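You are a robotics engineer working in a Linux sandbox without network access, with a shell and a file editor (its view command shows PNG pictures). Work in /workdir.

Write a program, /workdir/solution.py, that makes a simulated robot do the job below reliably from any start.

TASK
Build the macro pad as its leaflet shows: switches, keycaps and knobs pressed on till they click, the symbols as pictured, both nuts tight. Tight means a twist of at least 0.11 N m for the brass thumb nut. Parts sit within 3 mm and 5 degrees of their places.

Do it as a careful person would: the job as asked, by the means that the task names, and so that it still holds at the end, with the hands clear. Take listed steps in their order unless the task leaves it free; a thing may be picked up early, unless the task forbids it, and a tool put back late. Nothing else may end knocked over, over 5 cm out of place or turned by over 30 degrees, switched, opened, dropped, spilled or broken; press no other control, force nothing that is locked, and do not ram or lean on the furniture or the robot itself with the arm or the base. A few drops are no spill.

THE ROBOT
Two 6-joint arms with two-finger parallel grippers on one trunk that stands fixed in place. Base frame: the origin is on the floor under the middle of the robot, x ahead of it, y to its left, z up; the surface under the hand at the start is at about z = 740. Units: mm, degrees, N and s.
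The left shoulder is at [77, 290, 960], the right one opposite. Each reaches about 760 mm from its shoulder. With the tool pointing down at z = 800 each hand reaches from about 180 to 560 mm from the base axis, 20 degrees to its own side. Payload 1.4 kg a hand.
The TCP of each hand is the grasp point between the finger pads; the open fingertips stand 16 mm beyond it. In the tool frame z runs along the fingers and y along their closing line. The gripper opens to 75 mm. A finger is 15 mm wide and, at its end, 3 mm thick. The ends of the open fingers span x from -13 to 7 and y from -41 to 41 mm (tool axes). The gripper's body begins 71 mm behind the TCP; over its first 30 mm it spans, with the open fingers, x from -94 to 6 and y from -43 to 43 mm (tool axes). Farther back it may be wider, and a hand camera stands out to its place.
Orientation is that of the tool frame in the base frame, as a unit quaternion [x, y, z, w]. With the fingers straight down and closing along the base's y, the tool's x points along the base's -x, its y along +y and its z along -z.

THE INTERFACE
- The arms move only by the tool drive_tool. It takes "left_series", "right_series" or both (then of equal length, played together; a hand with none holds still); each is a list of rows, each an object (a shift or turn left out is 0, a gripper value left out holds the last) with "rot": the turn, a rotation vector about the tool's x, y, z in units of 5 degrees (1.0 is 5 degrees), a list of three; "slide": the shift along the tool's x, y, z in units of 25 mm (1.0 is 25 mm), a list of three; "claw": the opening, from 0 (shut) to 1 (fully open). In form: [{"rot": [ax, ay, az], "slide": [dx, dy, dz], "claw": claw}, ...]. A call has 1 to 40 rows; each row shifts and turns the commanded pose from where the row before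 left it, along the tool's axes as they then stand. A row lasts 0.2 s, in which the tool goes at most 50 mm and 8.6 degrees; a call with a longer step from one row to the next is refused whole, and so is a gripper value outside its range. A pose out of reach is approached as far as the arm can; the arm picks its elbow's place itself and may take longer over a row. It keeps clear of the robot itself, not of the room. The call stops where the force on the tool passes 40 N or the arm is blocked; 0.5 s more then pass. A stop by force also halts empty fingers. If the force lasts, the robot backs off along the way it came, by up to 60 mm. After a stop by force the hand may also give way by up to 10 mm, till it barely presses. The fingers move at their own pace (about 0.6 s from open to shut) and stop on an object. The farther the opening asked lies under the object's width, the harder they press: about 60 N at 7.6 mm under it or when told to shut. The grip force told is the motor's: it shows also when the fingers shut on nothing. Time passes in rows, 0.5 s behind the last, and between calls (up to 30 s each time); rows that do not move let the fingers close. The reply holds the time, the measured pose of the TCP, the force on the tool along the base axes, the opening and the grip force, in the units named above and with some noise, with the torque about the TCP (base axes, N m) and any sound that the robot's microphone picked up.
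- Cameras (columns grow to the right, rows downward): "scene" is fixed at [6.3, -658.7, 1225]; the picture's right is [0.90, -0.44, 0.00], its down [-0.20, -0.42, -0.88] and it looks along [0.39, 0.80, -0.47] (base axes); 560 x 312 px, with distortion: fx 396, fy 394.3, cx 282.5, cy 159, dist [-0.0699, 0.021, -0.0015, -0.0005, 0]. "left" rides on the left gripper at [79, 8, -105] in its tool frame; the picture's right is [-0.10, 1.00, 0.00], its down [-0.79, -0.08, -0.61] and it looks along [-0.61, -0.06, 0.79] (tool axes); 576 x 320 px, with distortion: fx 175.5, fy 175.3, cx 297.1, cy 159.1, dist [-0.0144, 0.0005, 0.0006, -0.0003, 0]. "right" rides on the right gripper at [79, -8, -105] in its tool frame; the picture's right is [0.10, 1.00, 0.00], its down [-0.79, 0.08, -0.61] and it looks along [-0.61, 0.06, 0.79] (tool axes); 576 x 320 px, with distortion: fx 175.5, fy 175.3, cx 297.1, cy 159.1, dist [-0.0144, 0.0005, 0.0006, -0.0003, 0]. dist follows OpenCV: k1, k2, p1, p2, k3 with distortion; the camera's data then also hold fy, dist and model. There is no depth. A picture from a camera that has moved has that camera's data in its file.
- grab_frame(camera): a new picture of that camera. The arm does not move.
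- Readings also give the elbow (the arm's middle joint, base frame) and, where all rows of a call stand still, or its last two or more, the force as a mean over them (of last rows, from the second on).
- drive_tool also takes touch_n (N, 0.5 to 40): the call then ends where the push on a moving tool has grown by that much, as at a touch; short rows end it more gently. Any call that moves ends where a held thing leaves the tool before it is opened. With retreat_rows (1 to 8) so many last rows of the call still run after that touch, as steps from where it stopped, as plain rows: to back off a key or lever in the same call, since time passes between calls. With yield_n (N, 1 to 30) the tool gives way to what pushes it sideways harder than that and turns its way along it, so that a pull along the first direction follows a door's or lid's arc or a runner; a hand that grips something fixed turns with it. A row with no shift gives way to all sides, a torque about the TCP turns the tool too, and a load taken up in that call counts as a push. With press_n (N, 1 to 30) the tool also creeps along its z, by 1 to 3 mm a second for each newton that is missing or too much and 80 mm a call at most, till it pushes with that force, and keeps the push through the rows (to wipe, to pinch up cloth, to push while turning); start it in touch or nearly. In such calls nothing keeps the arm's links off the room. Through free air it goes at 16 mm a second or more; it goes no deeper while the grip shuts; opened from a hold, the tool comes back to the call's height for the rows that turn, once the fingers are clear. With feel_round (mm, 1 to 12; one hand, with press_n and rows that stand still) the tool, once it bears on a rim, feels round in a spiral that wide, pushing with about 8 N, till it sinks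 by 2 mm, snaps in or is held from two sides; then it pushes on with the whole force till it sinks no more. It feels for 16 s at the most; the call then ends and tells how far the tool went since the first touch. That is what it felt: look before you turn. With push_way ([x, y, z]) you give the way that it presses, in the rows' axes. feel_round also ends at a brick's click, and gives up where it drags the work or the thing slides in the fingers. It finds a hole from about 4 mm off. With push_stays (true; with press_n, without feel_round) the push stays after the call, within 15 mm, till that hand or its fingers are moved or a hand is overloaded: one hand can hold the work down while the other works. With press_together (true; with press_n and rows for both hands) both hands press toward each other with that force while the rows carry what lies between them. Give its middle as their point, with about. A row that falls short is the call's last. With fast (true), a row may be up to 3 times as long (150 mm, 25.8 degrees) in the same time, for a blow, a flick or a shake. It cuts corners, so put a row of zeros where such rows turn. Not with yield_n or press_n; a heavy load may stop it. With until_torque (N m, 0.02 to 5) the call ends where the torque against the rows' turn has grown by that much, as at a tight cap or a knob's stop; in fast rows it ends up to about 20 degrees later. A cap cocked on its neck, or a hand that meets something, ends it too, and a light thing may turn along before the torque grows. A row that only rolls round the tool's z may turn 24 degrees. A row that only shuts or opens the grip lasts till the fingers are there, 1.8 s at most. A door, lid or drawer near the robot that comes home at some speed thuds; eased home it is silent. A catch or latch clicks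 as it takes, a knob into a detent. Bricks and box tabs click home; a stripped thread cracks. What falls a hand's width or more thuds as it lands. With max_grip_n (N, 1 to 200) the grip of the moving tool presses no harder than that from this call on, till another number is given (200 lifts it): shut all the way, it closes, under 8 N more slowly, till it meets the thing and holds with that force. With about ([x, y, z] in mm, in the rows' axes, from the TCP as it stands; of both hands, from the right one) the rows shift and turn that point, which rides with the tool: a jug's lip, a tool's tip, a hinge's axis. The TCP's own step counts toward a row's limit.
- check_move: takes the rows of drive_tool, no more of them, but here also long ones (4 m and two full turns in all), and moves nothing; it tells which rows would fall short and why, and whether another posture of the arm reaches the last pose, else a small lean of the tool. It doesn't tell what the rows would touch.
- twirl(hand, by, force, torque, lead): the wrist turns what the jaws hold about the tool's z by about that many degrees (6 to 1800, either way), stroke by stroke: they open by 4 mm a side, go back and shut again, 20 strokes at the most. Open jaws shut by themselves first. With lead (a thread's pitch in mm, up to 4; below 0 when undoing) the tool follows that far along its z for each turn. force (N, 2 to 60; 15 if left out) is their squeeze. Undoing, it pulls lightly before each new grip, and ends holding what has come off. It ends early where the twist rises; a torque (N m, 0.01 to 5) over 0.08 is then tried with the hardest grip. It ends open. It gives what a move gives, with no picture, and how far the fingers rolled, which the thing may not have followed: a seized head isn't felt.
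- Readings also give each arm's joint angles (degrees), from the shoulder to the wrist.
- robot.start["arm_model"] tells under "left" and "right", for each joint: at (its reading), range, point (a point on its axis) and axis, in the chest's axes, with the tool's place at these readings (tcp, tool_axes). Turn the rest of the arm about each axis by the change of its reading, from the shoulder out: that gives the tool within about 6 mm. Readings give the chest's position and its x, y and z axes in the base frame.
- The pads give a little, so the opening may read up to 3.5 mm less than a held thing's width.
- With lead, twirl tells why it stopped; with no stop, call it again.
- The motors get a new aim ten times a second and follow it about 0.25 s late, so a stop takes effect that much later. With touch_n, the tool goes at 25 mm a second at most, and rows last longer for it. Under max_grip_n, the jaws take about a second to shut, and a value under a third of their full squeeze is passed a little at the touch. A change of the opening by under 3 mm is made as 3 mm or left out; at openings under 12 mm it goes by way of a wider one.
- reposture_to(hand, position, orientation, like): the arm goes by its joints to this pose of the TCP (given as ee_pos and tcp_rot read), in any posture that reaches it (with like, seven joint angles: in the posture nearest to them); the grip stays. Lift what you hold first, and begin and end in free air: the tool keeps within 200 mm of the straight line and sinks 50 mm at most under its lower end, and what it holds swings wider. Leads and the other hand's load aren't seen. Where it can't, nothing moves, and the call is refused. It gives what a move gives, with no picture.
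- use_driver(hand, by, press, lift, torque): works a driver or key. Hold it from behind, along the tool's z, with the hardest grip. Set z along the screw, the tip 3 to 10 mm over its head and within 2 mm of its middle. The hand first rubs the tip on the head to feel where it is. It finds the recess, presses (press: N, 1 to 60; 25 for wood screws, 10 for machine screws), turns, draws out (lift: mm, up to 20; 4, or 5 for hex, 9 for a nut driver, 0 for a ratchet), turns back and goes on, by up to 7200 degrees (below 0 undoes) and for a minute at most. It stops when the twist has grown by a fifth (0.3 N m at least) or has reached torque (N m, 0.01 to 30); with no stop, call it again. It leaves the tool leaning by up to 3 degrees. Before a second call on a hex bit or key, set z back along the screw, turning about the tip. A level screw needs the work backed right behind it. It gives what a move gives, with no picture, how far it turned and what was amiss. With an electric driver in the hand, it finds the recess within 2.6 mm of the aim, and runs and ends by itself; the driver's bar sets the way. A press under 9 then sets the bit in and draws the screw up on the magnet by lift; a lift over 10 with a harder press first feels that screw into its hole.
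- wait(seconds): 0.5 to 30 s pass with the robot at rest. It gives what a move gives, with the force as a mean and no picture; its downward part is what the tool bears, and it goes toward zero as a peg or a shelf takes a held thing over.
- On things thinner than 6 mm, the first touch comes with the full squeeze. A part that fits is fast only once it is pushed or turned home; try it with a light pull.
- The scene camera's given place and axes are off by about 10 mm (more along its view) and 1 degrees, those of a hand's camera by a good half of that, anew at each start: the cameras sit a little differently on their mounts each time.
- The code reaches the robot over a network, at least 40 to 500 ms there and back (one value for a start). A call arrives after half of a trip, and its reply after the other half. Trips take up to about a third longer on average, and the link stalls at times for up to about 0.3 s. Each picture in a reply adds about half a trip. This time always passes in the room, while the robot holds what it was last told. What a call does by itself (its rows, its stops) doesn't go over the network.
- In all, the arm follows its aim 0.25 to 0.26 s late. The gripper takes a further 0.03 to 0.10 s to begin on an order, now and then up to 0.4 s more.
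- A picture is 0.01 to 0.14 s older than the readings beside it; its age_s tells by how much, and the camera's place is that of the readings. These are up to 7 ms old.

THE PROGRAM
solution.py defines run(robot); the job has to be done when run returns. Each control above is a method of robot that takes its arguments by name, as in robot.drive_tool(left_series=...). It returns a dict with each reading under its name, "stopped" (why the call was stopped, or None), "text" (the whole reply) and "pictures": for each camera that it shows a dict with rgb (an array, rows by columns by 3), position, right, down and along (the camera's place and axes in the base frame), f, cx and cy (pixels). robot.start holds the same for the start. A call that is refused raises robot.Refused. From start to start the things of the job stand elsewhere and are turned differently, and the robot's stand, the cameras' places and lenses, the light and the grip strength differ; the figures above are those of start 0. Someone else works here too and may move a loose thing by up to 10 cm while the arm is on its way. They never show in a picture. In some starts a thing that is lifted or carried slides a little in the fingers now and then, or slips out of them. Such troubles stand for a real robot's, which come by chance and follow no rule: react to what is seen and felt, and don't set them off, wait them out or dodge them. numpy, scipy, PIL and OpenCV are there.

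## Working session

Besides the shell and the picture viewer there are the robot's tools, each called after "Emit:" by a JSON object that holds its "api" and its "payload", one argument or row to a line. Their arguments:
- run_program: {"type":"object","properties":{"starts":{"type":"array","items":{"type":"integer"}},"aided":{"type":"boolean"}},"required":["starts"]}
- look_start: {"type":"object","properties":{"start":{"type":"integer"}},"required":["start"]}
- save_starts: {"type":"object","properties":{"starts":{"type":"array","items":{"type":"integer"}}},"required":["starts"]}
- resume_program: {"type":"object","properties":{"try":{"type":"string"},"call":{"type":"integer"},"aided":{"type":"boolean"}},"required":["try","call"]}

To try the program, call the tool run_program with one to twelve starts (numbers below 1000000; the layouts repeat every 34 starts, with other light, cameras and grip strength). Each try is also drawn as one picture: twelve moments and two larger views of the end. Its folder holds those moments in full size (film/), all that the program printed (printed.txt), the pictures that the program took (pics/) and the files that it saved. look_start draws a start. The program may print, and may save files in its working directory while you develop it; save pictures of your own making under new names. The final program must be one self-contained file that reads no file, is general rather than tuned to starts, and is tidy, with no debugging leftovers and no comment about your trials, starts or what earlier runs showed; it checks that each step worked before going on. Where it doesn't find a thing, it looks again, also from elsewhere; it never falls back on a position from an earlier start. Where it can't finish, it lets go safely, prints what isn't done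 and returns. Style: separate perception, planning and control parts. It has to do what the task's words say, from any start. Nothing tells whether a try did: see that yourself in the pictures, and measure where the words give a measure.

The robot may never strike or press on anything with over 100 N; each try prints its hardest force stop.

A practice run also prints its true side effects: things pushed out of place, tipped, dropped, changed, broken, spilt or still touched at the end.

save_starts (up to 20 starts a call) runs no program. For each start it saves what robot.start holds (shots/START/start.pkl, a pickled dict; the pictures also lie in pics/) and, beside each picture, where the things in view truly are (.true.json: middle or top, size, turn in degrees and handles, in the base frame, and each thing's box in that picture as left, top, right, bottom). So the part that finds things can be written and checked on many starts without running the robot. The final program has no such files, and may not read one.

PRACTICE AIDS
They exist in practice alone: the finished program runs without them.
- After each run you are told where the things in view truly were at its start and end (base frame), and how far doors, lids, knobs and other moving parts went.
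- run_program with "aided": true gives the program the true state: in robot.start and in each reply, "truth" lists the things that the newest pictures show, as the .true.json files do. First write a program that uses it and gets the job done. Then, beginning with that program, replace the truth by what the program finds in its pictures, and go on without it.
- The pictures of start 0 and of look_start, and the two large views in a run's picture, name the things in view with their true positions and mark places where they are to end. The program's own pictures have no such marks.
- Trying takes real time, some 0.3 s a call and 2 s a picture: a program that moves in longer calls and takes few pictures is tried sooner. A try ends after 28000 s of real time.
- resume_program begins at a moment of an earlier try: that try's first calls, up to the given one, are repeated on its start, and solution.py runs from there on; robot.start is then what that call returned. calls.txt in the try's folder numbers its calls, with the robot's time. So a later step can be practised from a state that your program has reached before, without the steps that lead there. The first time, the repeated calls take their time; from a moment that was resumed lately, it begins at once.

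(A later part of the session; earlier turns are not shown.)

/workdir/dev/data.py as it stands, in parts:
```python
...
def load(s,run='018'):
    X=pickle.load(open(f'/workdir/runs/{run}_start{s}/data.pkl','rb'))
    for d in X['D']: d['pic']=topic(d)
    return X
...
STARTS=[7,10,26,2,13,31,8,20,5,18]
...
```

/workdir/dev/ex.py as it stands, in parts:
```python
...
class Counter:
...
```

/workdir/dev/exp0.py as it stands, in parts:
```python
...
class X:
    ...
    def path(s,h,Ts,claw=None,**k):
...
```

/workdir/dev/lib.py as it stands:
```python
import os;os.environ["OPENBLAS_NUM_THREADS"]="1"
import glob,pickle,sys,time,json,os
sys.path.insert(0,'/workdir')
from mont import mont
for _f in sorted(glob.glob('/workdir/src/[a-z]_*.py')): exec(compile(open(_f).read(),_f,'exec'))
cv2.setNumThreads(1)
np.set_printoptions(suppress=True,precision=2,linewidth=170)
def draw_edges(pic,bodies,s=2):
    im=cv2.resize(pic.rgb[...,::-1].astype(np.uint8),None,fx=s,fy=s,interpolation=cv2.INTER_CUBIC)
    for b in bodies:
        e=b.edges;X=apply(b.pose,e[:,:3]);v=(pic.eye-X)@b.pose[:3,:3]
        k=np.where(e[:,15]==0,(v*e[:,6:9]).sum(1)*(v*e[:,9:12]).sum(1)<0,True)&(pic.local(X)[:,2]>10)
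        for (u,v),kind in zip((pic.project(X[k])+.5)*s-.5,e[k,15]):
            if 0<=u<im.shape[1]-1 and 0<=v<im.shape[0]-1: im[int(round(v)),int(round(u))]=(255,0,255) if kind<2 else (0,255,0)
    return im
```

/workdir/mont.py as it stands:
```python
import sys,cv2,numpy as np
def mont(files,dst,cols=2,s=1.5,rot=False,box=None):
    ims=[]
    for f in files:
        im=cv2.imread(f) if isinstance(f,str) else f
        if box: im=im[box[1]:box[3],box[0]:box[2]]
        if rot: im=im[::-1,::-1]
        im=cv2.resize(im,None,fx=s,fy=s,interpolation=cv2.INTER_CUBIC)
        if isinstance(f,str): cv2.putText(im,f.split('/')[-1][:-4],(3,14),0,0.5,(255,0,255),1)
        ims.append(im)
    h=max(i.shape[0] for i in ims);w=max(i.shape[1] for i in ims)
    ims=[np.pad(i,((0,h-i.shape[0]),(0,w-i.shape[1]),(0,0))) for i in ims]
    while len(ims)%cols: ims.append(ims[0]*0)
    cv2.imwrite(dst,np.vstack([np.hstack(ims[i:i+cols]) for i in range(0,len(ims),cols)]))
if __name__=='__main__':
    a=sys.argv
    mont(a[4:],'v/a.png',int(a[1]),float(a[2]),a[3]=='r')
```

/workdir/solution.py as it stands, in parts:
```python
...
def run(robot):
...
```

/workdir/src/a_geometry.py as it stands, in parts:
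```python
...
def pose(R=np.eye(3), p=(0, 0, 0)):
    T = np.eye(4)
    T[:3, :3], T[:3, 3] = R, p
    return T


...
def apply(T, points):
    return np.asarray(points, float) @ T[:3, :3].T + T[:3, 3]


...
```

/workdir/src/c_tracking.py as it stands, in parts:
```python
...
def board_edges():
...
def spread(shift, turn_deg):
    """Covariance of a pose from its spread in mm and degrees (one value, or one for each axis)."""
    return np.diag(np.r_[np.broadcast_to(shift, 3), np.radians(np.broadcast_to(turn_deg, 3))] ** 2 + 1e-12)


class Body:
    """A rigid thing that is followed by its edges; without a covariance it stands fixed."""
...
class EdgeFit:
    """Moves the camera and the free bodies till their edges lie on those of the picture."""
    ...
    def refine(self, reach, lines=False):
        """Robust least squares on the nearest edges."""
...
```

Emit:
{"api": "run_program", "payload": {
  "starts": [15,29,22,4],
  "aided": true
}}

```text
start 15: the program ran to its end; ended at 868 s after 340 calls; force stops 0; side effects: none; picture: runs/032_start15/film.png
truly, at the start (base frame, mm): wooden top frame middle [315.0, 80.0, 765.0], turned -90.0 degrees; key switch middle [320.0, 399.0, 748.0], turned 142.0 degrees; key switch middle [404.0, 344.0, 760.0], turned 123.0 degrees; key switch middle [530.0, 238.0, 748.0], turned -75.0 degrees; key switch middle [491.0, 66.0, 760.0], turned 129.0 degrees; key switch middle [367.0, 113.0, 760.0], turned 142.0 degrees; brass thumb nut middle [349.0, 439.0, 747.0], turned -158.0 degrees; brass thumb nut middle [356.0, 397.0, 747.0], turned -143.0 degrees; white keycap middle [546.0, 113.0, 746.0], turned 25.0 degrees; green keycap middle [535.0, -32.0, 746.0], turned 80.0 degrees; red keycap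 middle [270.0, -171.0, 758.0], turned -40.0 degrees; blue keycap middle [624.0, -170.0, 746.0], turned -89.0 degrees; yellow keycap middle [492.0, -132.0, 758.0], turned -117.0 degrees; encoder knob middle [236.0, -94.0, 748.0], turned -166.0 degrees; encoder knob middle [389.0, -162.0, 760.0], turned -45.0 degrees; macro pad board middle [375.0, 80.0, 751.0], turned -90.0 degrees
truly, at the end (base frame, mm): wooden top frame middle [433.0, 80.0, 775.0], turned -91.0 degrees; key switch middle [320.0, 399.0, 748.0], turned 142.0 degrees; key switch middle [404.0, 344.0, 760.0], turned 123.0 degrees; key switch middle [530.0, 238.0, 748.0], turned -75.0 degrees; key switch middle [491.0, 66.0, 760.0], turned 129.0 degrees; key switch middle [367.0, 113.0, 760.0], turned 142.0 degrees; brass thumb nut middle [435.0, 198.0, 785.0], turned 13.0 degrees; white keycap middle [546.0, 113.0, 746.0], turned 25.0 degrees; green keycap middle [535.0, -32.0, 746.0], turned 80.0 degrees; red keycap middle [270.0, -171.0, 758.0], turned -40.0 degrees; blue keycap middle [624.0, -170.0, 746.0], turned -89.0 degrees; yellow keycap middle [492.0, -132.0, 758.0], turned -117.0 degrees; encoder knob middle [236.0, -94.0, 748.0], turned -166.0 degrees; encoder knob middle [389.0, -162.0, 760.0], turned -45.0 degrees; macro pad case middle [433.0, 80.0, 770.0], turned -91.0 degrees; macro pad board middle [375.0, 80.0, 751.0], turned -90.0 degrees

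start 29: the program ran to its end; ended at 1009 s after 357 calls; force stops 0; side effects: none; picture: runs/032_start29/film.png
truly, at the start (base frame, mm): wooden top frame middle [315.0, -20.0, 765.0], turned -90.0 degrees; key switch middle [533.0, -23.0, 748.0], turned -24.0 degrees; key switch middle [282.0, 264.0, 760.0], turned 175.0 degrees; key switch middle [540.0, 84.0, 748.0], turned -49.0 degrees; key switch middle [323.0, 186.0, 760.0], turned 26.0 degrees; key switch middle [370.0, 335.0, 748.0], turned -65.0 degrees; brass thumb nut middle [520.0, 23.0, 747.0], turned -118.0 degrees; brass thumb nut middle [535.0, 195.0, 747.0], turned -150.0 degrees; white keycap middle [541.0, -172.0, 746.0], turned -102.0 degrees; green keycap middle [475.0, -204.0, 758.0], turned -45.0 degrees; red keycap middle [208.0, -336.0, 746.0], turned 175.0 degrees; blue keycap middle [552.0, -258.0, 746.0], turned -128.0 degrees; yellow keycap middle [396.0, -314.0, 758.0], turned -158.0 degrees; encoder knob middle [257.0, -200.0, 760.0], turned -180.0 degrees; encoder knob middle [480.0, -356.0, 748.0], turned 165.0 degrees; macro pad case middle [430.0, -20.0, 770.0], turned -90.0 degrees
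truly, at the end (base frame, mm): wooden top frame middle [438.0, -18.0, 775.0], turned -94.0 degrees; key switch middle [533.0, -23.0, 748.0], turned -24.0 degrees; key switch middle [282.0, 264.0, 760.0], turned 175.0 degrees; key switch middle [540.0, 84.0, 748.0], turned -49.0 degrees; key switch middle [323.0, 186.0, 760.0], turned 26.0 degrees; key switch middle [370.0, 335.0, 748.0], turned -65.0 degrees; brass thumb nut middle [446.0, 100.0, 785.0], turned 0.0 degrees; brass thumb nut middle [535.0, 195.0, 747.0], turned -150.0 degrees; white keycap middle [541.0, -172.0, 746.0], turned -102.0 degrees; green keycap middle [475.0, -204.0, 758.0], turned -45.0 degrees; red keycap middle [208.0, -336.0, 746.0], turned 175.0 degrees; blue keycap middle [552.0, -258.0, 746.0], turned -128.0 degrees; yellow keycap middle [396.0, -314.0, 758.0], turned -159.0 degrees; encoder knob middle [257.0, -200.0, 760.0], turned 180.0 degrees; encoder knob middle [480.0, -356.0, 748.0], turned 165.0 degrees; macro pad case middle [438.0, -18.0, 770.0], turned -94.0 degrees

start 22: the program ran to its end; ended at 647 s after 328 calls; force stops 0; side effects: none; picture: runs/032_start22/film.png
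truly, at the start (base frame, mm): wooden top frame middle [365.0, 30.0, 765.0], turned -90.0 degrees; key switch middle [588.0, 254.0, 748.0], turned -147.0 degrees; key switch middle [306.0, 208.0, 760.0], turned 151.0 degrees; key switch middle [437.0, 236.0, 764.0], turned 134.0 degrees; key switch middle [397.0, 230.0, 760.0], turned -113.0 degrees; key switch middle [446.0, 378.0, 748.0], turned -138.0 degrees; brass thumb nut middle [267.0, 238.0, 747.0], turned 161.0 degrees; brass thumb nut middle [341.0, 316.0, 759.0], turned -147.0 degrees; white keycap middle [612.0, -206.0, 746.0], turned -179.0 degrees; green keycap middle [592.0, 38.0, 746.0], turned 49.0 degrees; red keycap middle [267.0, -276.0, 746.0], turned 30.0 degrees; blue keycap middle [660.0, -238.0, 746.0], turned -36.0 degrees; yellow keycap middle [305.0, -324.0, 746.0], turned 60.0 degrees; encoder knob middle [293.0, 66.0, 748.0], turned 105.0 degrees; encoder knob middle [294.0, -224.0, 748.0], turned 104.0 degrees; macro pad board middle [425.0, 30.0, 751.0], turned -90.0 degrees
truly, at the end (base frame, mm): wooden top frame middle [477.0, 29.0, 775.0], turned -89.0 degrees; key switch middle [588.0, 254.0, 748.0], turned -147.0 degrees; key switch middle [306.0, 208.0, 760.0], turned 151.0 degrees; key switch middle [437.0, 236.0, 764.0], turned 134.0 degrees; key switch middle [397.0, 230.0, 760.0], turned -114.0 degrees; brass thumb nut middle [475.0, 147.0, 785.0], turned 135.0 degrees; brass thumb nut middle [341.0, 316.0, 759.0], turned -147.0 degrees; white keycap middle [612.0, -206.0, 746.0], turned -179.0 degrees; green keycap middle [592.0, 38.0, 746.0], turned 49.0 degrees; red keycap middle [267.0, -276.0, 746.0], turned 30.0 degrees; blue keycap middle [660.0, -238.0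, 746.0], turned -36.0 degrees; yellow keycap middle [305.0, -324.0, 746.0], turned 60.0 degrees; encoder knob middle [293.0, 66.0, 748.0], turned 105.0 degrees; encoder knob middle [294.0, -224.0, 748.0], turned 104.0 degrees; macro pad case middle [477.0, 29.0, 770.0], turned -89.0 degrees; macro pad board middle [425.0, 30.0, 751.0], turned -90.0 degrees

start 4: the program ran to its end; ended at 722 s after 377 calls; force stops 0; side effects: none; picture: runs/032_start4/film.png
truly, at the start (base frame, mm): wooden top frame middle [415.0, -20.0, 765.0], turned -90.0 degrees; key switch middle [332.0, 190.0, 748.0], turned -179.0 degrees; key switch middle [587.0, -96.0, 760.0], turned 103.0 degrees; key switch middle [315.0, 237.0, 748.0], turned -43.0 degrees; key switch middle [533.0, 158.0, 760.0], turned -12.0 degrees; key switch middle [386.0, 298.0, 748.0], turned -44.0 degrees; brass thumb nut middle [343.0, 6.0, 747.0], turned -116.0 degrees; brass thumb nut middle [443.0, 194.0, 759.0], turned 77.0 degrees; white keycap middle [331.0, -144.0, 746.0], turned -58.0 degrees; green keycap middle [458.0, -219.0, 758.0], turned -111.0 degrees; red keycap middle [401.0, -273.0, 758.0], turned 6.0 degrees; blue keycap middle [682.0, -280.0, 746.0], turned 172.0 degrees; yellow keycap middle [398.0, -311.0, 758.0], turned -40.0 degrees; encoder knob middle [367.0, -228.0, 760.0], turned 178.0 degrees; encoder knob middle [565.0, -358.0, 748.0], turned -62.0 degrees; macro pad board middle [475.0, -20.0, 751.0], turned -90.0 degrees
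truly, at the end (base frame, mm): wooden top frame middle [529.0, -20.0, 775.0], turned -89.0 degrees; key switch middle [332.0, 190.0, 748.0], turned -179.0 degrees; key switch middle [587.0, -96.0, 760.0], turned 103.0 degrees; key switch middle [315.0, 237.0, 748.0], turned -43.0 degrees; key switch middle [533.0, 158.0, 760.0], turned -12.0 degrees; key switch middle [386.0, 298.0, 748.0], turned -44.0 degrees; brass thumb nut middle [343.0, 6.0, 747.0], turned -116.0 degrees; brass thumb nut middle [527.0, 98.0, 785.0], turned -113.0 degrees; white keycap middle [331.0, -144.0, 746.0], turned -58.0 degrees; green keycap middle [458.0, -219.0, 758.0], turned -111.0 degrees; red keycap middle [401.0, -273.0, 758.0], turned 6.0 degrees; blue keycap middle [682.0, -280.0, 746.0], turned 172.0 degrees; yellow keycap middle [398.0, -311.0, 758.0], turned -40.0 degrees; encoder knob middle [367.0, -228.0, 760.0], turned 178.0 degrees; encoder knob middle [565.0, -358.0, 748.0], turned -62.0 degrees; macro pad case middle [528.0, -20.0, 770.0], turned -89.0 degrees
```

```bash
cd /workdir; for s in 15 29 22 4; do echo == $s; sed -n '1,/end/p' runs/032_start$s/log.txt | sed 's/array//g; s/  */ /g' | cut -c1-190 | head -24; done
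```

```text
== 15
21 closed 55.5 
23 frame 0.79 129 [-0.01 0.26 0.41 -0. -0.03 -0. ] 
25 frame 0.77 128 [-0.03 -0.32 0.38 0.04 -0.13 -0.03] 
28 frame 0.8 127 [-0.01 -0.43 0.39 0.09 -0.17 -0.03] 
29 margin 24.35 [-0.25 -0.65 8.11 -0.7 -0.65 7.64] [(([56., -1., 47.]), -90.0, 0)] 
31 frame 0.79 128 [-0.02 -0.34 0.45 -0.02 -0.16 -0.01] 
32 peck [ -1.18 0.8 -9.66 -0.49 0.8 -10.05] 1.0 [(([55., 0., 29.]), -90.0, 0)] [56.42 -0.38] -0.07 q000
36 end [(([55., 0., 23.]), -90.0, 0)] [55.44 -0.28] 0.07 0.9 q001
== 29
13 closed 55.4 
15 frame 0.82 152 [-0.12 0.13 0.65 0. -0.01 -0.16] 
17 frame 0.83 152 [-0.13 0.12 0.7 0. -0.09 -0.16] 
19 frame 0.83 152 [-0.13 0.07 0.72 0.02 -0.12 -0.16] 
20 margin 28.01 [-0.39 1.15 8.91 0.07 1.15 8.4 ] [(([56., 0., 47.]), -90.0, 0)] 
22 frame 0.86 153 [-0.14 0.06 0.69 -0.55 -0.11 -0.15] 
23 peck [-0.26 0.02 -2.39 0.01 0.02 -0.84] 3.1 [(([56., -1., 37.]), -90.0, 0)] [56.65 0.77] 0.18 q000
25 frame 0.86 152 [-0.13 0.03 0.69 -0.14 -0.13 -0.16] 
26 peck [ 1.83 -0.03 -1.57 0. -0.03 -0.97] 4.3 [(([57., -1., 37.]), -90.0, 0)] [56.65 0.77] 0.18 q001
28 frame 0.85 152 [-0.14 0.1 0.71 -0.22 -0.18 -0.16] 
29 peck [-0.1 -0.28 -2.25 -0.21 -0.27 -0.94] 5.0 [(([56., -1., 37.]), -90.0, 0)] [56.65 0.77] 0.18 q002
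31 frame 0.85 153 [-0.12 -0.02 0.79 -0.49 -0.18 -0.17] 
32 peck [-0.43 0.78 -2.56 -0.11 0.78 -0.8 ] 3.1 [(([56., 0., 37.]), -90.0, 0)] [56.65 0.77] 0.18 q003
34 frame 0.87 153 [-0.14 -0.02 0.72 -0.98 -0.21 -0.18] 
35 peck [ -0.97 0.32 -11.07 -1.13 0.36 -6.93] 1.0 [(([55., 0., 30.]), -90.0, 1)] [56.65 0.77] 0.18 q004
39 end [(([55., 0., 23.]), -90.0, 0)] [55.58 0.46] 0.16 0.93 q005
== 22
15 closed 55.5 
17 frame 0.77 219 [ 0.31 -1.91 0.12 0.1 0.3 -0.25] 
19 frame 0.75 219 [ 0.21 -1.79 0.4 -0.08 0.37 -0.31] 
24 frame 0.78 219 [ 0.21 -1.58 0.42 -0.09 0.36 -0.31] 
25 margin 37.62 [0.85 0.33 6.71 0.26 0.33 7.67] [(([57., 0., 46.]), -90.0, 1)] 
27 frame 0.79 219 [ 0.19 -1.6 0.43 -0.11 0.29 -0.33] 
28 peck [ 1.06 0.58 -1.27 0.71 0.58 -1.34] 4.2 [(([57., 1., 37.]), -90.0, 0)] [56.67 -0.57] -0.03 q000
30 frame 0.81 217 [ 0.18 -1.27 0.24 -1.36 0.23 -0.36] 
31 peck [-0.5 0.29 -8.09 0.58 0.39 -1.64] 2.3 [(([56., 0., 34.]), -90.0, 2)] [56.67 -0.57] -0.03 q001
33 frame 0.81 217 [ 0.19 -1.41 0.32 -1.48 0.21 -0.34] 
34 peck [ -2.12 -0.18 -10.4 -1.86 -0.12 -5.02] 0.8 [(([54., -1., 31.]), -90.0, 1)] [56.67 -0.57] -0.03 q002
38 end [(([55., -1., 23.]), -90.0, 0)] [54.89 -0.72] 0.1 0.95 q003
== 4
12 closed 55.6 
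14 frame 0.76 263 [ 0.25 0.22 0.44 0.5 0.06 -0.15] 
16 frame 0.77 263 [ 0.21 -0.18 0.36 0.43 -0.13 -0.13] 
19 frame 0.81 262 [ 0.23 -0.25 0.34 0.41 -0.17 -0.14] 
23 frame 0.76 262 [ 0.2 -0.2 0.31 0.39 -0.07 -0.12] 
24 margin 24.01 [-0.61 0.85 10.21 0.32 0.86 7.79] [(([57., 2., 48.]), -90.0, 1)] 
26 frame 0.81 262 [ 0.15 -0.22 0.16 0.09 -0.13 -0.07] 
27 peck [-0.26 -1.08 -1.5 0.11 -1.08 -1.11] 4.9 [(([57., -1., 37.]), -90.0, 0)] [57.08 0.92] 0.21 q000
29 frame 0.77 264 [ 0.08 -0.49 -1.36 -3.16 0.03 0.04] 
30 peck [ -0.75 -1.01 -13.64 -0.06 -0.68 -1.1 ] 2.5 [(([56., 0., 31.]), -90.0, 3)] [57.08 0.92] 0.21 q001
32 frame 0.77 265 [ 0.06 -0.52 -1.4 -3.23 -0.11 0.05] 
33 peck [ -0.74 0.08 -14.97 -1.31 0.45 -1.85] 3.2 [(([56., 1., 30.]), -90.0, 3)] [57.08 0.92] 0.21 q002
35 frame 0.78 265 [ 0.09 -0.53 -1.44 -3.24 -0.03 0.04] 
36 peck [ -0.71 0.22 -14.88 -0.43 0.62 -1.16] 2.5 [(([56., 1., 31.]), -90.0, 3)] [57.08 0.92] 0.21 q003
38 frame 0.76 264 [ 0.08 -0.48 -1.39 -3.07 0.18 0.05] 
39 peck [ -0.81 0.12 -14.7 -1.31 0.49 -1.54] 1.0 [(([56., 1., 31.]), -90.0, 3)] [57.08 0.92] 0.21 q004
41 frame 0.76 264 [ 0.08 -0.33 -1.22 -2.67 0.17 0.04] 
42 peck [ -1. 0.02 -15.02 -1.51 0.29 -3.79] 1.2 [(([55., 1., 29.]), -90.0, 3)] [57.08 0.92] 0.21 q005
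44 frame 0.76 264 [ 0.09 -0.55 -1.42 -3.2 0.1 0.04] 
45 peck [ -0.63 0.02 -14.6 -0.48 0.4 -1.16] 2.7 [(([56., 1., 31.]), -90.0, 3)] [57.08 0.92] 0.21 q006
47 frame 0.79 265 [ 0.08 -0.52 -1.39 -3.19 0.01 0.04] 
48 peck [ -0.61 0.2 -14.59 -0.16 0.58 -1.14] 3.7 [(([56., 1., 31.]), -90.0, 3)] [57.08 0.92] 0.21 q007
50 frame 0.79 265 [ 0.07 -0.5 -1.43 -3.32 -0.18 0.05] 
51 peck [ -0.49 0.18 -14.76 0.19 0.58 -1.07] 3.6 [(([57., 1., 31.]), -90.0, 3)] [57.08 0.92] 0.21 q008
```

```bash
cd /workdir; for s in 15 22; do echo == $s; grep " tq " runs/032_start$s/log.txt | sed 's/array//g; s/  */ /g' | cut -c1-250 | awk 'NR<5 || NR%2==0'; done
```

```text
== 15
75 0 z 12.03 451 17.3 tq 0.0 0.08 [-0.23 0.12 -0.74] F [ 4.6 -2. -0.6] err [-0.63 -1.09 0.64 -0.17 0.03 -0.59] (([ 54., 118., 38.]), -53.0, 0) [55.16 -0.48] 0.27 [] 
83 1 z 11.88 437 17.3 tq -0.02 0.04 [-0.73 0.15 -0.58] F [ 4. -0.8 -0.5] err [-0.31 -1.4 -1. -0.27 -0.16 -0.32] (([ 55., 118., 37.]), -174.0, 0) [55.29 -0.46] 0.26 [] 
90 2 z 11.44 470 17.3 tq -0.02 0.11 [-0.16 0.27 -0.75] F [ 5.1 -1. -0.8] err [-0.81 -0.49 0.11 -0.01 0.16 -0.43] (([ 55., 118., 37.]), 82.0, 0) [55.32 -0.46] 0.17 [] 
97 3 z 11.1 400 17.1 tq 0.0 0.06 [-0.36 0.4 -0.7 ] F [ 7.4 -1.6 -1.6] err [-0.56 -0.06 -0.64 0.1 0.03 -0.31] (([ 55., 118., 37.]), -40.0, 0) [55.43 -0.42] 0.11 [] 
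109 5 z 10.72 434 17.1 tq -0.02 0.12 [-0.18 0.26 -0.61] F [ 2.8 -0.9 0.3] err [ 0.02 -1.32 0.96 -0.06 -0.01 -0.24] (([ 56., 118., 36.]), 92.0, 0) [55.54 -0.43] -0.04 [] 
122 7 z 10.3 408 16.4 tq -0.06 0.08 [-0.32 0.06 -0.51] F [ 5.3 -1.2 0.7] err [-0.43 -1.56 -0.29 -0.27 0.11 -0.04] (([ 56., 118., 36.]), -143.0, 0) [55.95 -0.36] -0.23 [] 
134 9 z 9.58 460 17.1 tq 0.05 0.07 [ 0.09 0.42 -0.32] F [ 4.5 -0.7 -0.1] err [-0.73 -0.54 0.46 0.23 0.2 0.06] (([ 57., 118., 35.]), -9.0, 0) [56.42 -0.34] -0.45 [] 
146 11 z 9.12 347 17.6 tq 0.08 0.09 [ 0. 0.41 -0.46] F [ 3.7 -1.2 -0.2] err [-0.54 -0.4 -0.03 0.22 0.21 -0.17] (([ 57., 118., 35.]), 126.0, 0) [56.54 -0.27] -0.52 [] 
161 13 z 8.69 377 17.2 tq 0.03 0.05 [-0.22 0.23 -0.09] F [ 4.9 -1.9 1.2] err [-0.93 -0.18 -0.3 -0.09 0.15 0.27] (([ 58., 118., 34.]), -99.0, 0) [56.88 -0.26] -0.6 [] 
176 15 z 8.2 328 17.4 tq 0.09 0.04 [-0.22 0.17 0.06] F [ 4.9 -0.7 -1. ] err [-0.39 0.02 0.25 -0.16 0.02 0.41] (([ 58., 118., 34.]), 35.0, 0) [57.09 -0.24] -0.69 [] 
190 17 z 7.73 425 17.2 tq -0.01 0.05 [0.11 0.52 0.28] F [ 5.3 -2.4 -1.4] err [-0.33 0.39 0.57 0.3 0.14 0.46] (([ 59., 118., 33.]), 157.0, 0) [57.17 -0.29] -0.82 [] 
203 19 z 7.37 334 17.2 tq 0.04 0.05 [-0.31 0.5 0.54] F [ 7.3 -2.9 -1.9] err [-0.47 -1.16 -0.23 0.22 -0.01 0.56] (([ 59., 118., 33.]), 29.0, 0) [57.4 -0.28] -1.0 [] 
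215 21 z 7.29 316 16.9 tq 0.03 0.04 [-0.06 0.22 0.25] F [ 5.3 -1.9 -0.5] err [-0.09 -0.88 1.07 -0.05 0.16 0.23] (([ 59., 118., 33.]), 27.0, 0) [57.51 -0.25] -0.96 [] 
230 23 z 7.34 304 16.5 tq 0.09 0.12 [-0.49 0.39 0.07] F [ 0. 0.1 -3. ] err [-0.03 -1.4 0.78 0.04 -0.12 -0.14] (([ 59., 118., 33.]), 24.0, 0) [57.47 -0.23] -1.04 [] 
244 25 z 7.31 327 16.4 tq 0.0 0.1 [-0.44 0.75 -0.12] F [ 2.4 -0.5 0.7] err [-0.27 -1.47 -0.03 0.52 -0.03 -0.46] (([ 59., 118., 33.]), 22.0, 0) [57.56 -0.24] -1.0 [] 
257 27 z 7.41 333 16.4 tq -0.01 0.07 [-0.9 0.65 -0.4 ] F [ 4.2 -1.2 -1.1] err [-0.9 -1.44 0.03 0.35 -0.19 -0.75] (([ 60., 118., 33.]), 20.0, 0) [57.61 -0.15] -1.05 [] 
270 29 z 7.54 342 16.4 tq -0.09 0.08 [-0.76 0.39 -0.7 ] F [ 4.4 -1.7 -0.4] err [-0.61 -0.34 0.38 0.14 0. -0.72] (([ 60., 118., 33.]), 18.0, 0) [57.74 -0.2 ] -1.04 [] 
284 31 z 7.39 334 16.5 tq -0.07 0.12 [-1.32 0.72 -0.63] F [ 5. -0.8 -0.8] err [-0.55 -0.95 -0.16 0.37 -0.38 -0.64] (([ 60., 118., 33.]), 17.0, 0) [57.55 -0.14] -1.17 [] 
296 33 z 7.27 308 16.6 tq -0.08 0.15 [-0.91 0.76 -0.65] F [ 4.4 0. -1.2] err [-0.36 -1.57 1.01 0.47 -0.21 -0.64] (([ 60., 118., 33.]), 16.0, 0) [57.8 -0.23] -1.11 [] 
311 35 z 7.49 352 16.7 tq -0.06 0.15 [-1. 0.68 -0.7 ] F [ 7.4 -1. -0.7] err [-0.44 -1.28 0.08 0.39 -0.13 -0.54] (([ 60., 118., 33.]), 15.0, 0) [57.8 -0.19] -1.19 [] 
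323 37 z 7.37 351 16.8 tq -0.01 0.16 [-0.99 0.65 -1.36] F [ 4.6 -2.4 -2.2] err [-0.3 -0.64 0.66 0.38 -0.13 -1.11] (([ 60., 118., 33.]), 14.0, 0) [57.74 -0.18] -1.23 [] 
336 39 z 7.35 365 16.9 tq -0.12 0.13 [-0.74 0.58 -1.33] F [3.9 0.2 0. ] err [-0.38 -0.77 0.72 0.33 0.06 -0.88] (([ 60., 118., 33.]), 13.0, 0) [57.85 -0.2 ] -1.25 [] 
== 22
80 0 z 11.78 569 17.4 tq -0.03 0.09 [ 1. -0.7 -0.61] F [-5.2 0.6 0.1] err [-0.58 -1.47 1.21 -0.4 0.19 -0.48] (([ 54., 118., 38.]), 74.0, 0) [54.59 -1.1 ] 0.2 [] 
88 1 z 11.84 419 17.3 tq 0.0 0.1 [ 0.14 -0.93 -0.68] F [-8. 1.8 0.6] err [ 0.16 -3.17 -1.29 -0.65 -0.07 -0.62] (([ 54., 118., 37.]), 2.0, 0) [54.41 -1.02] 0.21 [] 
95 2 z 11.62 450 16.2 tq -0.01 0.09 [ 0.43 -0.9 -0.72] F [-1. -1. 1.] err [ 0.36 -2.03 0.94 -0.54 -0.08 -0.51] (([ 53., 118., 37.]), -87.0, 0) [53.96 -0.99] 0.45 [] 
102 3 z 11.3 425 16.3 tq 0.0 0.1 [ 0.74 -0.65 -0.58] F [-8. 1. 1.3] err [-0.36 -1.11 -0.19 -0.13 0.24 -0.27] (([ 53., 118., 37.]), -177.0, 0) [53.95 -0.98] 0.46 [] 
114 5 z 10.93 380 16.3 tq -0.02 0.12 [ 0.26 -0.9 -0.5 ] F [-5.6 2.4 -0.8] err [ 0.04 -1.81 0.34 -0.43 -0.06 -0.18] (([ 53., 118., 37.]), 3.0, 0) [53.66 -0.98] 0.62 [] 
126 7 z 10.57 437 16.3 tq 0.0 0.1 [ 0.12 -0.7 -0.57] F [-7. 1.9 0.7] err [-0.34 -1.25 -0.44 -0.15 -0.02 -0.16] (([ 52., 118., 36.]), -177.0, 0) [53.49 -0.89] 0.66 [] 
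138 9 z 10.08 397 16.3 tq -0.01 0.11 [ 0.35 -0.83 -0.76] F [-4.5 0.7 0.6] err [-0.37 -1.02 -0.96 -0.14 0.21 -0.35] (([ 52., 118., 36.]), 3.0, 0) [53.49 -0.99] 0.74 [] 
150 11 z 9.84 428 16.3 tq -0.01 0.09 [-0.53 -0.81 -0.43] F [-0.8 -0.7 -0.1] err [-0.65 -2.38 1.14 -0.45 -0.3 -0.18] (([ 52., 118., 35.]), -177.0, 0) [53.35 -0.98] 0.76 [] 
163 13 z 9.37 383 16.3 tq 0.03 0.12 [ 0.17 -1.21 -0.74] F [-5. 1. 1.1] err [-0.14 -1.82 0.23 -0.53 0.16 -0.32] (([ 52., 118., 35.]), 3.0, 0) [53.43 -0.98] 0.82 [] 
175 15 z 9.04 406 16.3 tq -0.02 0.12 [ 0.28 -1.24 -0.69] F [-5.8 1.5 0.5] err [-0.18 -2.84 1.04 -0.48 0.07 -0.47] (([ 52., 118., 35.]), -177.0, 0) [53.16 -0.99] 0.93 [] 
188 17 z 8.6 398 16.3 tq 0.01 0.03 [-0.45 -0.98 -0.24] F [ 0.6 -1.3 -0.6] err [ 0.42 -0.83 0.45 -0.39 -0.27 0.31] (([ 51., 118., 34.]), 2.0, 0) [52.77 -0.99] 1.06 [] 
202 19 z 8.22 400 16.3 tq -0.01 0.08 [ 0.27 -1.18 -0.63] F [-5.7 1.2 1.2] err [ 0.09 -0.45 -1.03 -0.18 0.24 -0.17] (([ 51., 118., 34.]), -177.0, 0) [52.86 -1. ] 1.07 [] 
215 21 z 7.86 348 16.3 tq 0.07 0.11 [ 0.03 -1.25 -0.27] F [-5.1 2. -0.4] err [ 0.48 -1.78 1.15 -0.36 -0.09 0.11] (([ 51., 118., 33.]), 3.0, 0) [52.65 -1.11] 1.1 [] 
227 23 z 7.39 426 16.3 tq -0.01 0.11 [ 0.28 -1.14 -0.63] F [-5.3 1.6 0.1] err [ 0.52 -0.4 0.65 -0.15 0.01 -0.18] (([ 51., 118., 33.]), -177.0, 0) [52.69 -1.25] 1.07 [] 
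239 25 z 7.08 432 17.0 tq 0.0 0.2 [ 0.57 -1.11 -1.05] F [-8.3 1.5 0.1] err [-0.48 -2.15 0.37 -0.07 0.05 -0.76] (([ 51., 118., 33.]), 145.0, 0) [52.78 -1.28] 1.06 [] 
251 27 z 7.0 404 16.6 tq 0.1 0.16 [ 0.6 -0.87 -1.09] F [-4.4 1.8 0.2] err [-0.74 -0.4 0.02 0.14 0.1 -0.48] (([ 51., 117., 33.]), 142.0, 0) [52.71 -1.21] 1.06 [] 
263 29 z 7.0 393 16.6 tq -0.02 0.15 [ 0.59 -0.84 -1.18] F [-5.4 0.9 1.7] err [-0.8 -0.31 -0.47 0.21 0.11 -0.48] (([ 50., 117., 33.]), 141.0, 0) [52.31 -1.2 ] 1.29 [] 
275 31 z 7.06 449 16.3 tq 0.02 0.22 [ 0.53 -1.08 -1.05] F [-7.2 2. 0.4] err [-0.59 -0.11 -0.44 -0.12 0.16 -0.22] (([ 50., 117., 33.]), 139.0, 0) [52.27 -1.27] 1.27 [] 
287 33 z 7.19 426 16.3 tq 0.05 0.15 [ 0.5 -0.77 -0.7 ] F [ 0.4 -0.9 0.2] err [-1.49 -1.01 -0.39 0.07 0.2 -0. ] (([ 50., 117., 33.]), 138.0, 0) [52.28 -1.3 ] 1.25 [] 
300 35 z 7.04 442 16.3 tq 0.06 0.11 [ 0.65 -0.97 -0.72] F [-6.1 1.4 0.8] err [-0.47 -0.81 -0.14 -0.08 0.27 0.14] (([ 50., 117., 33.]), 137.0, 0) [52.26 -1.36] 1.26 [] 
312 37 z 7.13 454 16.3 tq 0.03 0.13 [ 0.84 -0.98 -0.71] F [-5.5 1.8 0.6] err [-0.58 -0.05 -0.38 -0.08 0.37 0.11] (([ 50., 117., 33.]), 136.0, 0) [52.23 -1.38] 1.26 [] 
324 39 z 7.09 454 16.3 tq 0.03 0.15 [ 0.93 -0.69 -0.29] F [-3.4 0.2 -0.3] err [-1.03 -0.73 -1.03 0.14 0.42 0.28] (([ 50., 117., 33.]), 135.0, 0) [52.16 -1.26] 1.29 [] 
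```

```bash
cd /workdir; cat dev/data.py; ls runs/018_start4 | head; sed -n '30,33p' runs/032_start15/calls.txt | cut -c1-400; python3 mont.py 2 1.6 r runs/032_start4/q000.png runs/032_start4/q003.png runs/032_start15/q001.png $(ls runs/031_start4/q*.png | head -1)
```

```text
from ex import *
def load(s,run='018'):
    X=pickle.load(open(f'/workdir/runs/{run}_start{s}/data.pkl','rb'))
    for d in X['D']: d['pic']=topic(d)
    return X
def topic(d):
    p=Picture.__new__(Picture);p.rgb=d['rgb'].astype(np.float32);p.height,p.width=p.rgb.shape[:2];p.K,p.dist,p.pose=d['K'],d['dist'],d['pose']
    p.hidden=np.unpackbits(d['hidden'])[:p.height*p.width].reshape(p.height,p.width);p.located=d['located'];return p
STARTS=[7,10,26,2,13,31,8,20,5,18]
def crop(p,P,mm=17,size=150,label=''):
    uv=p.project(P);r=mm*p.K[0,0]/p.local(P)[2]
    u,v=np.meshgrid(np.linspace(-r,r,size)+uv[0],np.linspace(-r,r,size)+uv[1])
    im=cv2.remap(p.rgb.astype(np.uint8),u.astype(np.float32),v.astype(np.float32),cv2.INTER_CUBIC)[...,::-1].copy()
    im=np.clip(im*min(2.5,110/np.median(p.rgb)),0,255).astype(np.uint8)
    cv2.putText(im,label,(2,10),0,0.35,(255,0,255),1);return im
def views_of(X,t,tags=('close',),maxd=200,own=False):
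    out=[]
    for d in X['D']:
        p=d['pic']
        if d['tag'] not in tags or not d['located']: continue
        if own and not np.array_equal(d['part']['p'],t['p']): continue
        if not any(u['name']==t['name'] and np.linalg.norm(u['p']-t['p'])<2 for u in d['truth']): continue
        l=p.local(t['p'])
        if np.linalg.norm(l)>maxd or l[2]<50 or (p.eye-t['p'])[2]<.45*np.linalg.norm(l): continue
        if p.shows(p.project(t['p']+corners((-10,)*3,(10,)*3))[None]).all(): out.append(p)
    return out
def kind_of(t): return [k for k in KINDS if k.name in t['name']][0]
def show(p,k,T,size=110):
    P=Patch(p,T[:3,3]);g,st=P.explain(k,T);f=lambda im:cv2.resize(np.clip(np.moveaxis(im,0,-1)*100,0,255).astype(np.uint8)[...,::-1],(size,size),interpolation=cv2.INTER_CUBIC)
    return [f(P._cut(np.zeros((1,2)))[0]),f(P.draw(k,T,st[0]))]
30 35.8 s drive_tool
31 36.0 s grab_frame
32 36.3 s grab_frame
33 37.8 s drive_toolls: cannot access 'runs/018_start4': No such file or directory
```

View /workdir/v/a.png

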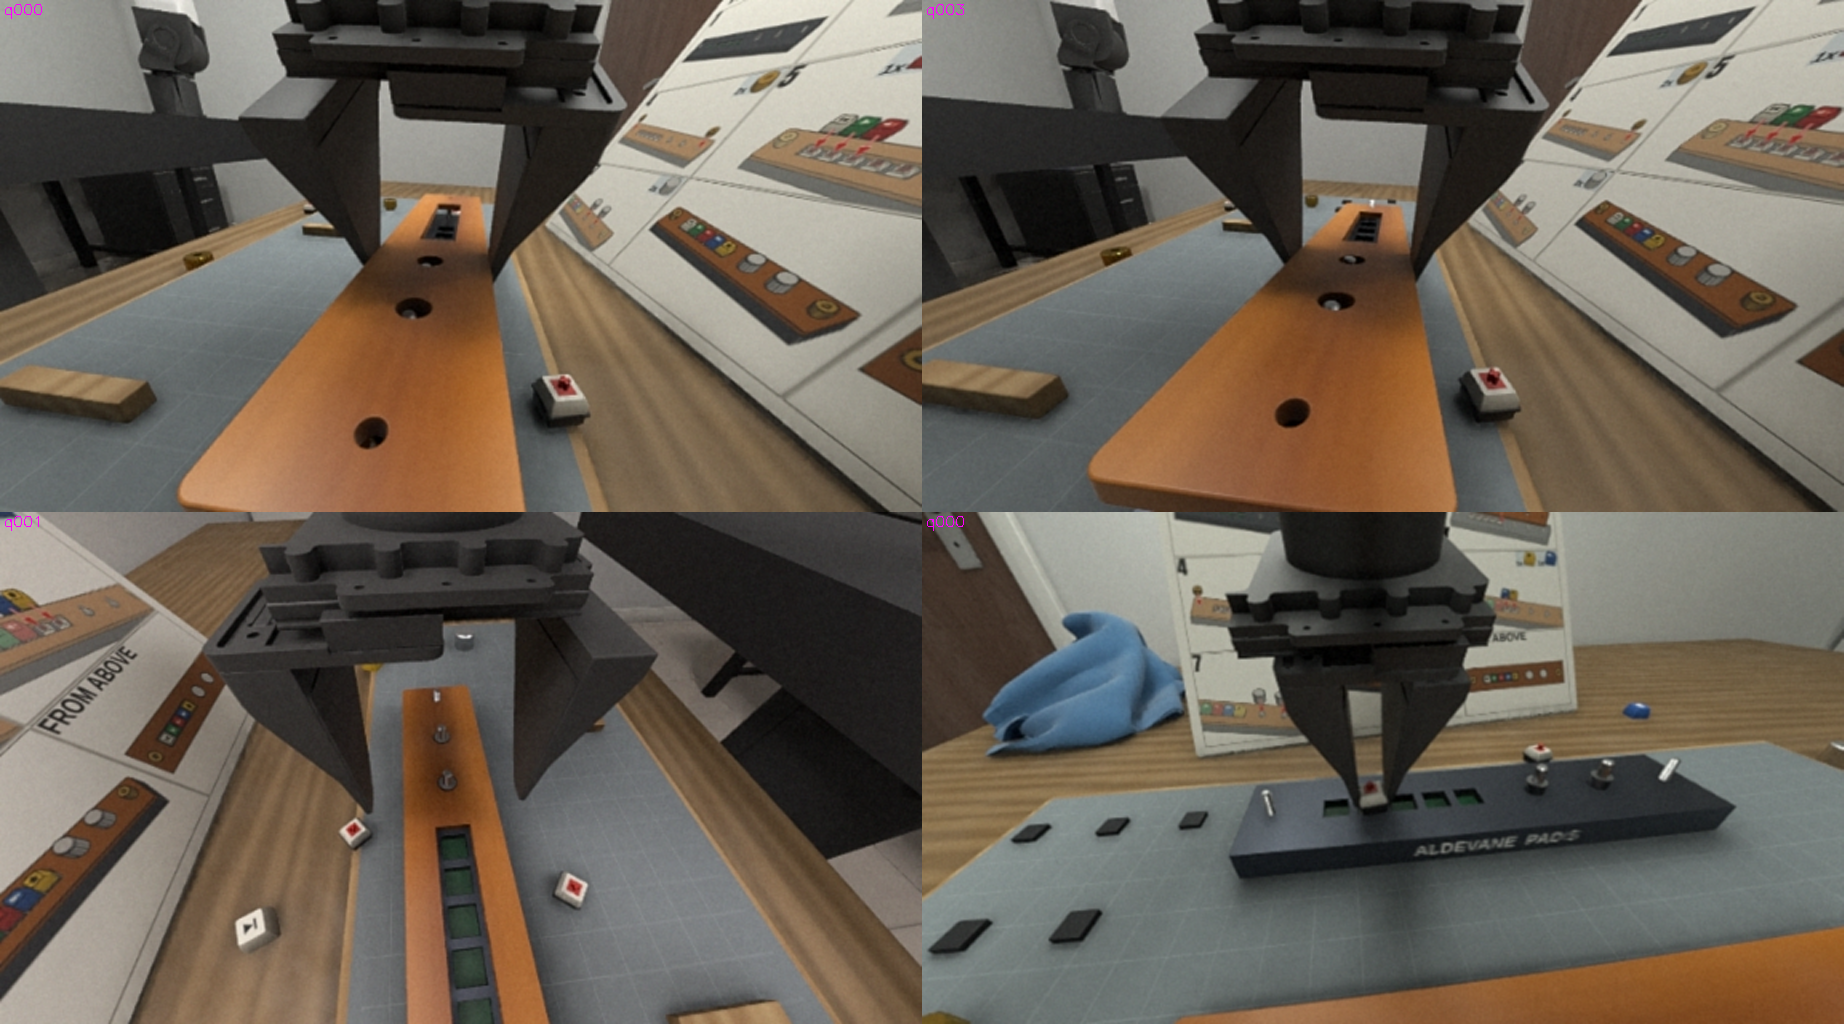

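```bash
cd /workdir/dev; cat > /tmp/a.py <<'E'
import sys; sys.path.insert(0,'/workdir/dev')
from data import *
import lib
# residual of each edge group against truth pose
rows=[]
for s in STARTS[:8]:
    X=load(s)
    for d in X['D']:
        p=d['pic']
        if not d['located'] or np.linalg.norm(p.eye-(55,0,20))>230: continue
        P0=p.pose
        f=EdgeFit(p,spread(.7,.25),[Body(board_edges())],[box(pose(p=(55,0,20)),(-29,-134,-20),(29,134,1)),box(pose(p=(-60,0,0)),(-29,-134,0),(29,134,17))]).run(4)
        groups={'low':rim((0,0),PLATE,-20,-UP,-BRIGHT/.35,spacing=3),'top':rim((0,0),PLATE,0,UP,-BRIGHT/.35,spacing=3),
          'sock':np.vstack([rim((0,y),(7.2,7.2),0,UP,BLUISH/.4,CREASE,True,3,1) for y in SOCKETS_Y])}
        for name,E in groups.items():
            out=np.where(E[:,15:16]==0,E[:,9:12],E[:,9:12])
            for side in ((1,0),(-1,0),(0,1),(0,-1)):
                e=E[(out[:,:2]@side)>.5]
                b=Body(e,pose(p=(55,0,20)),spread((3*abs(side[0])+.001,3*abs(side[1])+.001,.001),.001),[box(np.eye(4),(*-PLATE,-20),(*PLATE,0))])
                F=EdgeFit(p,spread(.001,.0001),[b],[box(pose(p=(-60,0,0)),(-29,-134,0),(29,134,17))]);F.refine(3);F.refine(2)
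                if b.found>=8 and b.found>.6*b.seen:
                    m=apply(b.pose,e[:,:3]).mean(0);v=p.eye-m
                    rows.append((name,side,(b.pose[:2,3]-(55,0))@side,(v[:2]@side)/v[2]))
        p.pose=P0
for name in ('low','top','sock'):
    for side in ((1,0),(-1,0),(0,1),(0,-1)):
        R=np.array([r[2:] for r in rows if r[:2]==(name,side)])
        if len(R)>5:
            k=np.abs(R[:,1])<2;R=R[k];c=np.polyfit(R[:,1],R[:,0],1)
            print(name,side,len(R),'slope,offset',c,'mean',R.mean(0),'range',R[:,1].min().round(1),R[:,1].max().round(1),'sd',(R[:,0]-np.polyval(c,R[:,1])).std().round(2))
E
time python3 /tmp/a.py
```

```text
low (1, 0) 9 slope,offset [-1.9  -0.39] mean [-1.6   0.64] range 0.3 1.1 sd 0.43
low (-1, 0) 19 slope,offset [-0.61 -0.87] mean [-1.14  0.44] range 0.0 1.0 sd 0.64
top (1, 0) 33 slope,offset [0.34 0.33] mean [ 0.11 -0.64] range -1.7 -0.1 sd 0.13
top (-1, 0) 14 slope,offset [-1.86 -1.02] mean [-0.12 -0.49] range -1.3 -0.0 sd 0.65
top (0, 1) 16 slope,offset [ 0.26 -0.17] mean [-0.47 -1.16] range -1.8 -0.1 sd 0.46
top (0, -1) 15 slope,offset [ 0.64 -0.01] mean [-0.54 -0.83] range -1.9 -0.3 sd 0.42
sock (1, 0) 32 slope,offset [-0.02  0.32] mean [ 0.32 -0.1 ] range -1.3 1.9 sd 0.55
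sock (-1, 0) 40 slope,offset [-0.08 -0.04] mean [-0.05  0.19] range -1.7 1.5 sd 0.45
sock (0, 1) 37 slope,offset [0.15 0.29] mean [ 0.27 -0.13] range -1.9 1.6 sd 0.57
sock (0, -1) 32 slope,offset [0.35 0.2 ] mean [0.29 0.26] range -1.5 1.9 sd 0.43
real	0m5.836s
user	0m4.231s
sys	0m1.133s
```

```bash
cd /workdir/dev; cat > /tmp/a.py <<'E'
import json,glob,collections
C=collections.Counter()
for i in range(34):
    seen={}
    for cam in ('scene','left','right'):
        for t in json.load(open(f'/workdir/shots/{i}/pics/000_{cam}.true.json'))['things']: seen[(t['name'],tuple(t['centre']))]=t
    f=[t for t in seen.values() if 'frame' in t['name']][0]['centre'];o=(f[0]+60,f[1])
    L=[(t['name'].replace('brass thumb ','').replace('key switch','sw').replace('encoder ','').replace(' keycap',''),t['tilt'],int(t['centre'][0]-o[0]),int(t['centre'][1]-o[1]),int(t['centre'][2]-752)) for t in seen.values() if t.get('tilt',0)>3]
    print(i,len(seen),L)
print(set(n for n,_ in seen))
E
python3 /tmp/a.py; cat rec.py; ls ../runs | grep 018; grep -n "survey" -A12 ../runs/018_start7/*.py 2>/dev/null | head -40; ls ../runs/018_start7 | head
```

```text
0 16 [('sw', 79, 152, -49, -4)]
1 16 [('nut', 90, -137, 119, -4)]
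2 16 [('sw', 79, 129, 275, -4), ('knob', 86, -130, -161, -1)]
3 16 [('sw', 105, 141, 178, -5)]
4 16 []
5 16 [('sw', 30, 90, 225, 10)]
6 16 [('green', 33, 131, -142, 0), ('red', 180, -156, -244, -6)]
7 16 [('sw', 105, -68, 344, -5), ('nut', 90, 130, 35, -4), ('white', 96, 138, -199, -3), ('red', 96, -35, -316, -3)]
8 16 [('red', 48, 127, -279, 2), ('knob', 90, -141, 38, -1)]
9 16 [('sw', 79, 171, 179, -4), ('knob', 86, -142, -138, -1)]
10 16 [('nut', 180, -83, 331, -5), ('red', 180, -47, -326, -6), ('yellow', 46, 127, -254, 1)]
11 16 [('sw', 79, 146, 256, -4), ('sw', 105, -160, 263, -5)]
12 16 [('sw', 105, 161, 127, -5)]
13 16 [('sw', 79, -37, 332, -4), ('sw', 90, 123, 327, -4), ('green', 49, -127, -28, 2)]
14 16 [('knob', 90, 141, 37, -1)]
15 16 []
16 16 [('sw', 105, -139, -30, -5), ('red', 180, 147, -202, -6)]
17 16 [('sw', 105, -160, -6, -5), ('sw', 79, -152, 107, -4), ('sw', 105, -81, 333, -5)]
18 15 []
19 16 []
20 16 [('sw', 105, -153, 38, -5), ('green', 110, 144, 75, -3)]
21 16 []
22 16 []
23 16 [('sw', 79, 117, 323, -4), ('blue', 180, 152, -274, -6)]
24 16 [('sw', 81, -129, 201, -4)]
25 16 [('sw', 105, 140, 52, -5), ('sw', 105, -135, 128, -5)]
26 16 [('sw', 105, -144, 75, -5), ('nut', 90, -134, -12, -4), ('white', 47, 127, -19, 2), ('blue', 104, -8, -318, -3)]
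27 16 [('knob', 86, 142, -136, -1)]
28 16 []
29 16 []
30 16 [('sw', 105, -146, 39, -5), ('green', 110, -139, -10, -3)]
31 16 [('green', 180, 168, -94, -6), ('knob', 86, 74, -319, -1)]
32 16 [('nut', 180, 150, -21, -5)]
33 16 [('sw', 105, -164, -52, -5), ('sw', 79, -82, 310, -4), ('red', 180, 101, -327, -6)]
{'brass thumb nut', 'blue keycap', 'encoder knob', 'red keycap', 'wooden top frame', 'key switch', 'yellow keycap', 'green keycap', 'macro pad board', 'white keycap'}
from data import *
from multiprocessing import Pool
for a in sys.argv[1:]: exec(a)
def one(s):
    X=load(s);out=[];rng=np.random.default_rng(s)
    for t in X['parts']:
        V=views_of(X,t,own=True)
        if len(V)<2: continue
        k=kind_of(t);t0=time.process_time()
        F=recognise(V,[k],t['p'][:2]+rng.uniform(-3,3,2));g,_,T=F[0];dt=time.process_time()-t0
        alt=[f[0] for f in F if not (f[2][:3,2]@T[:3,2]>.9 and (not k.period or tilt_of(T)>20 or abs(wrap(yaw_of(f[2])-yaw_of(T),k.period))<30))]
        dy=wrap(yaw_of(T)-t['yaw'],k.period) if k.period and not t['tilt'] else 0
        out.append(dict(s=s,t=t,k=k.name,T=T,g=g/len(V),m=(g-max(alt or [0]))/len(V),e=T[:3,3]-t['p'],dtilt=tilt_of(T)-t['tilt'],dy=dy,dt=dt,n=len(V),ims=sum([show(p,k,T) for p in V[:3]],[]),cols=[Patch(p,T[:3,3]).explain(k,T)[1][0] for p in V]))
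    return out
R=sum(Pool(2).map(one,STARTS),[]);ims=[]
for r in R:
    r['bad']=abs(r['dtilt'])>10 or abs(r['dy'])>8 or np.linalg.norm(r['e'])>2.2
    if r['bad'] or r['m']<10:
        print('BAD' if r['bad'] else 'close',r['s'],r['k'],r['t']['p'],'T',r['t']['tilt'],'e',r['e'],round(r['dtilt']),round(r['dy']),'gain',round(r['g']),'margin',round(r['m']),r['n'])
        ims+=(r['ims']+[r['ims'][0]*0]*6)[:6]
for k in KINDS:
    Q=[r for r in R if r['k']==k.name and not r['bad']]
    print(k.name,len(Q),'sd',np.std([r['e'] for r in Q],0),'mean',np.mean([r['e'] for r in Q],0),'yaw',np.std([r['dy'] for r in Q]).round(1),'gain',np.percentile([r['g'] for r in Q],[0,50]).round(),'margin',np.percentile([r['m'] for r in Q],[0,10,50]).round(),'t',np.mean([r['dt'] for r in Q]).round(2))
if ims: mont(ims,'/workdir/v/a.png',12,1)
pickle.dump(R,open('/tmp/rec.pkl','wb'))
018_start10
018_start13
018_start18
018_start2
018_start20
018_start26
018_start31
018_start5
018_start7
018_start8
15:                try: a.travel(a.within_reach(T));keep(c,a,'survey',D)
16:                except Trouble as e: print('survey',P,e)
17-        for y in (110,):
18-            T=pose(tool_down(0,35),(40,a.side*y+30,200))
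19-            try: a.travel(a.within_reach(T));keep(c,a,'leaflet',D)
20-            except Trouble as e: print('leaf',e)
21-        for t in parts:
22-            if (t['p'][1]+c.origin[1]>0)!=(a.side>0): continue
23-            for dy,lean0,d in ((0,20,150),(70,5,160),(-70,5,160)):
24-                for lean in (lean0,20,30,40):
25-                    T=view_pose(a,t['p'],d,azimuth(a,t['p'])+dy,lean);T=raised(T,max(0,35-apply(T,(0,0,16))[2]))
26-                    if a.margin(T)>6: break
27-                else: continue
28-                H=apply(T,np.vstack(hand_hulls(75)))
calls.txt
data.pkl
film
film.png
pics
printed.txt
solution.py
```

```bash
cd /workdir/dev; sed -n 1,16p ../runs/018_start7/solution.py; cat > /tmp/a.py <<'E'
import sys; sys.path.insert(0,'/workdir/dev')
from data import *
X=load(26);V=[d for d in X['D'] if d['tag'] in('survey','leaflet')]
print(len(V),[(d['located'],d['pose'][:3,3].round()) for d in V])
mont([d['rgb'][...,::-1] for d in V],'/workdir/v/a.png',3,1.1,True)
E
python3 /tmp/a.py
```

```text
import sys; sys.path.insert(0,'/workdir/dev')
from ex import *
def run(robot):
    robot=Counter(robot);c=begin(robot);D=[]
    parts=[dict(t,p=np.array(t['centre'])-c.origin) for t in robot.start['truth'] if any(k in t['name'] for k in HALF)]
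    t0=time.process_time()
    for a in c.arms:
        park(c,c.other(a));calibrate(c,a);n=0
        for x in (-150,0,140):
            for y in ((70,200,330) if x else (330,200,70)):
                P=(x,a.side*y,0);n+=1
                for lean in (5,15,25,35):
                    T=view_pose(a,P,250,azimuth(a,P)+25*(-1)**n,lean)
                    if a.margin(T)>8: break
                try: a.travel(a.within_reach(T));keep(c,a,'survey',D)
                except Trouble as e: print('survey',P,e)
20 [(True, array([-168.,  183.,  220.])), (True, array([-261.,  228.,  224.])), (True, array([-244.,  398.,  222.])), (True, array([-107.,  294.,  221.])), (True, array([-74., 293., 219.])), (True, array([-113.,  100.,  220.])), (True, array([ 37., 225., 165.])), (True, array([-13., 181., 198.])), (True, array([  6., 406., 198.])), (True, array([-99., 151., 244.])), (True, array([-264.,  -95.,  223.])), (True, array([-248., -264.,  222.])), (True, array([-225., -241.,  220.])), (True, array([-117., -351.,  222.])), (True, array([-112., -157.,  222.])), (True, array([ -77., -159.,  222.])), (True, array([-13., -47., 196.])), (True, array([  35., -257.,  222.])), (True, array([  15., -241.,  196.])), (True, array([-86., -92., 246.]))]
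```

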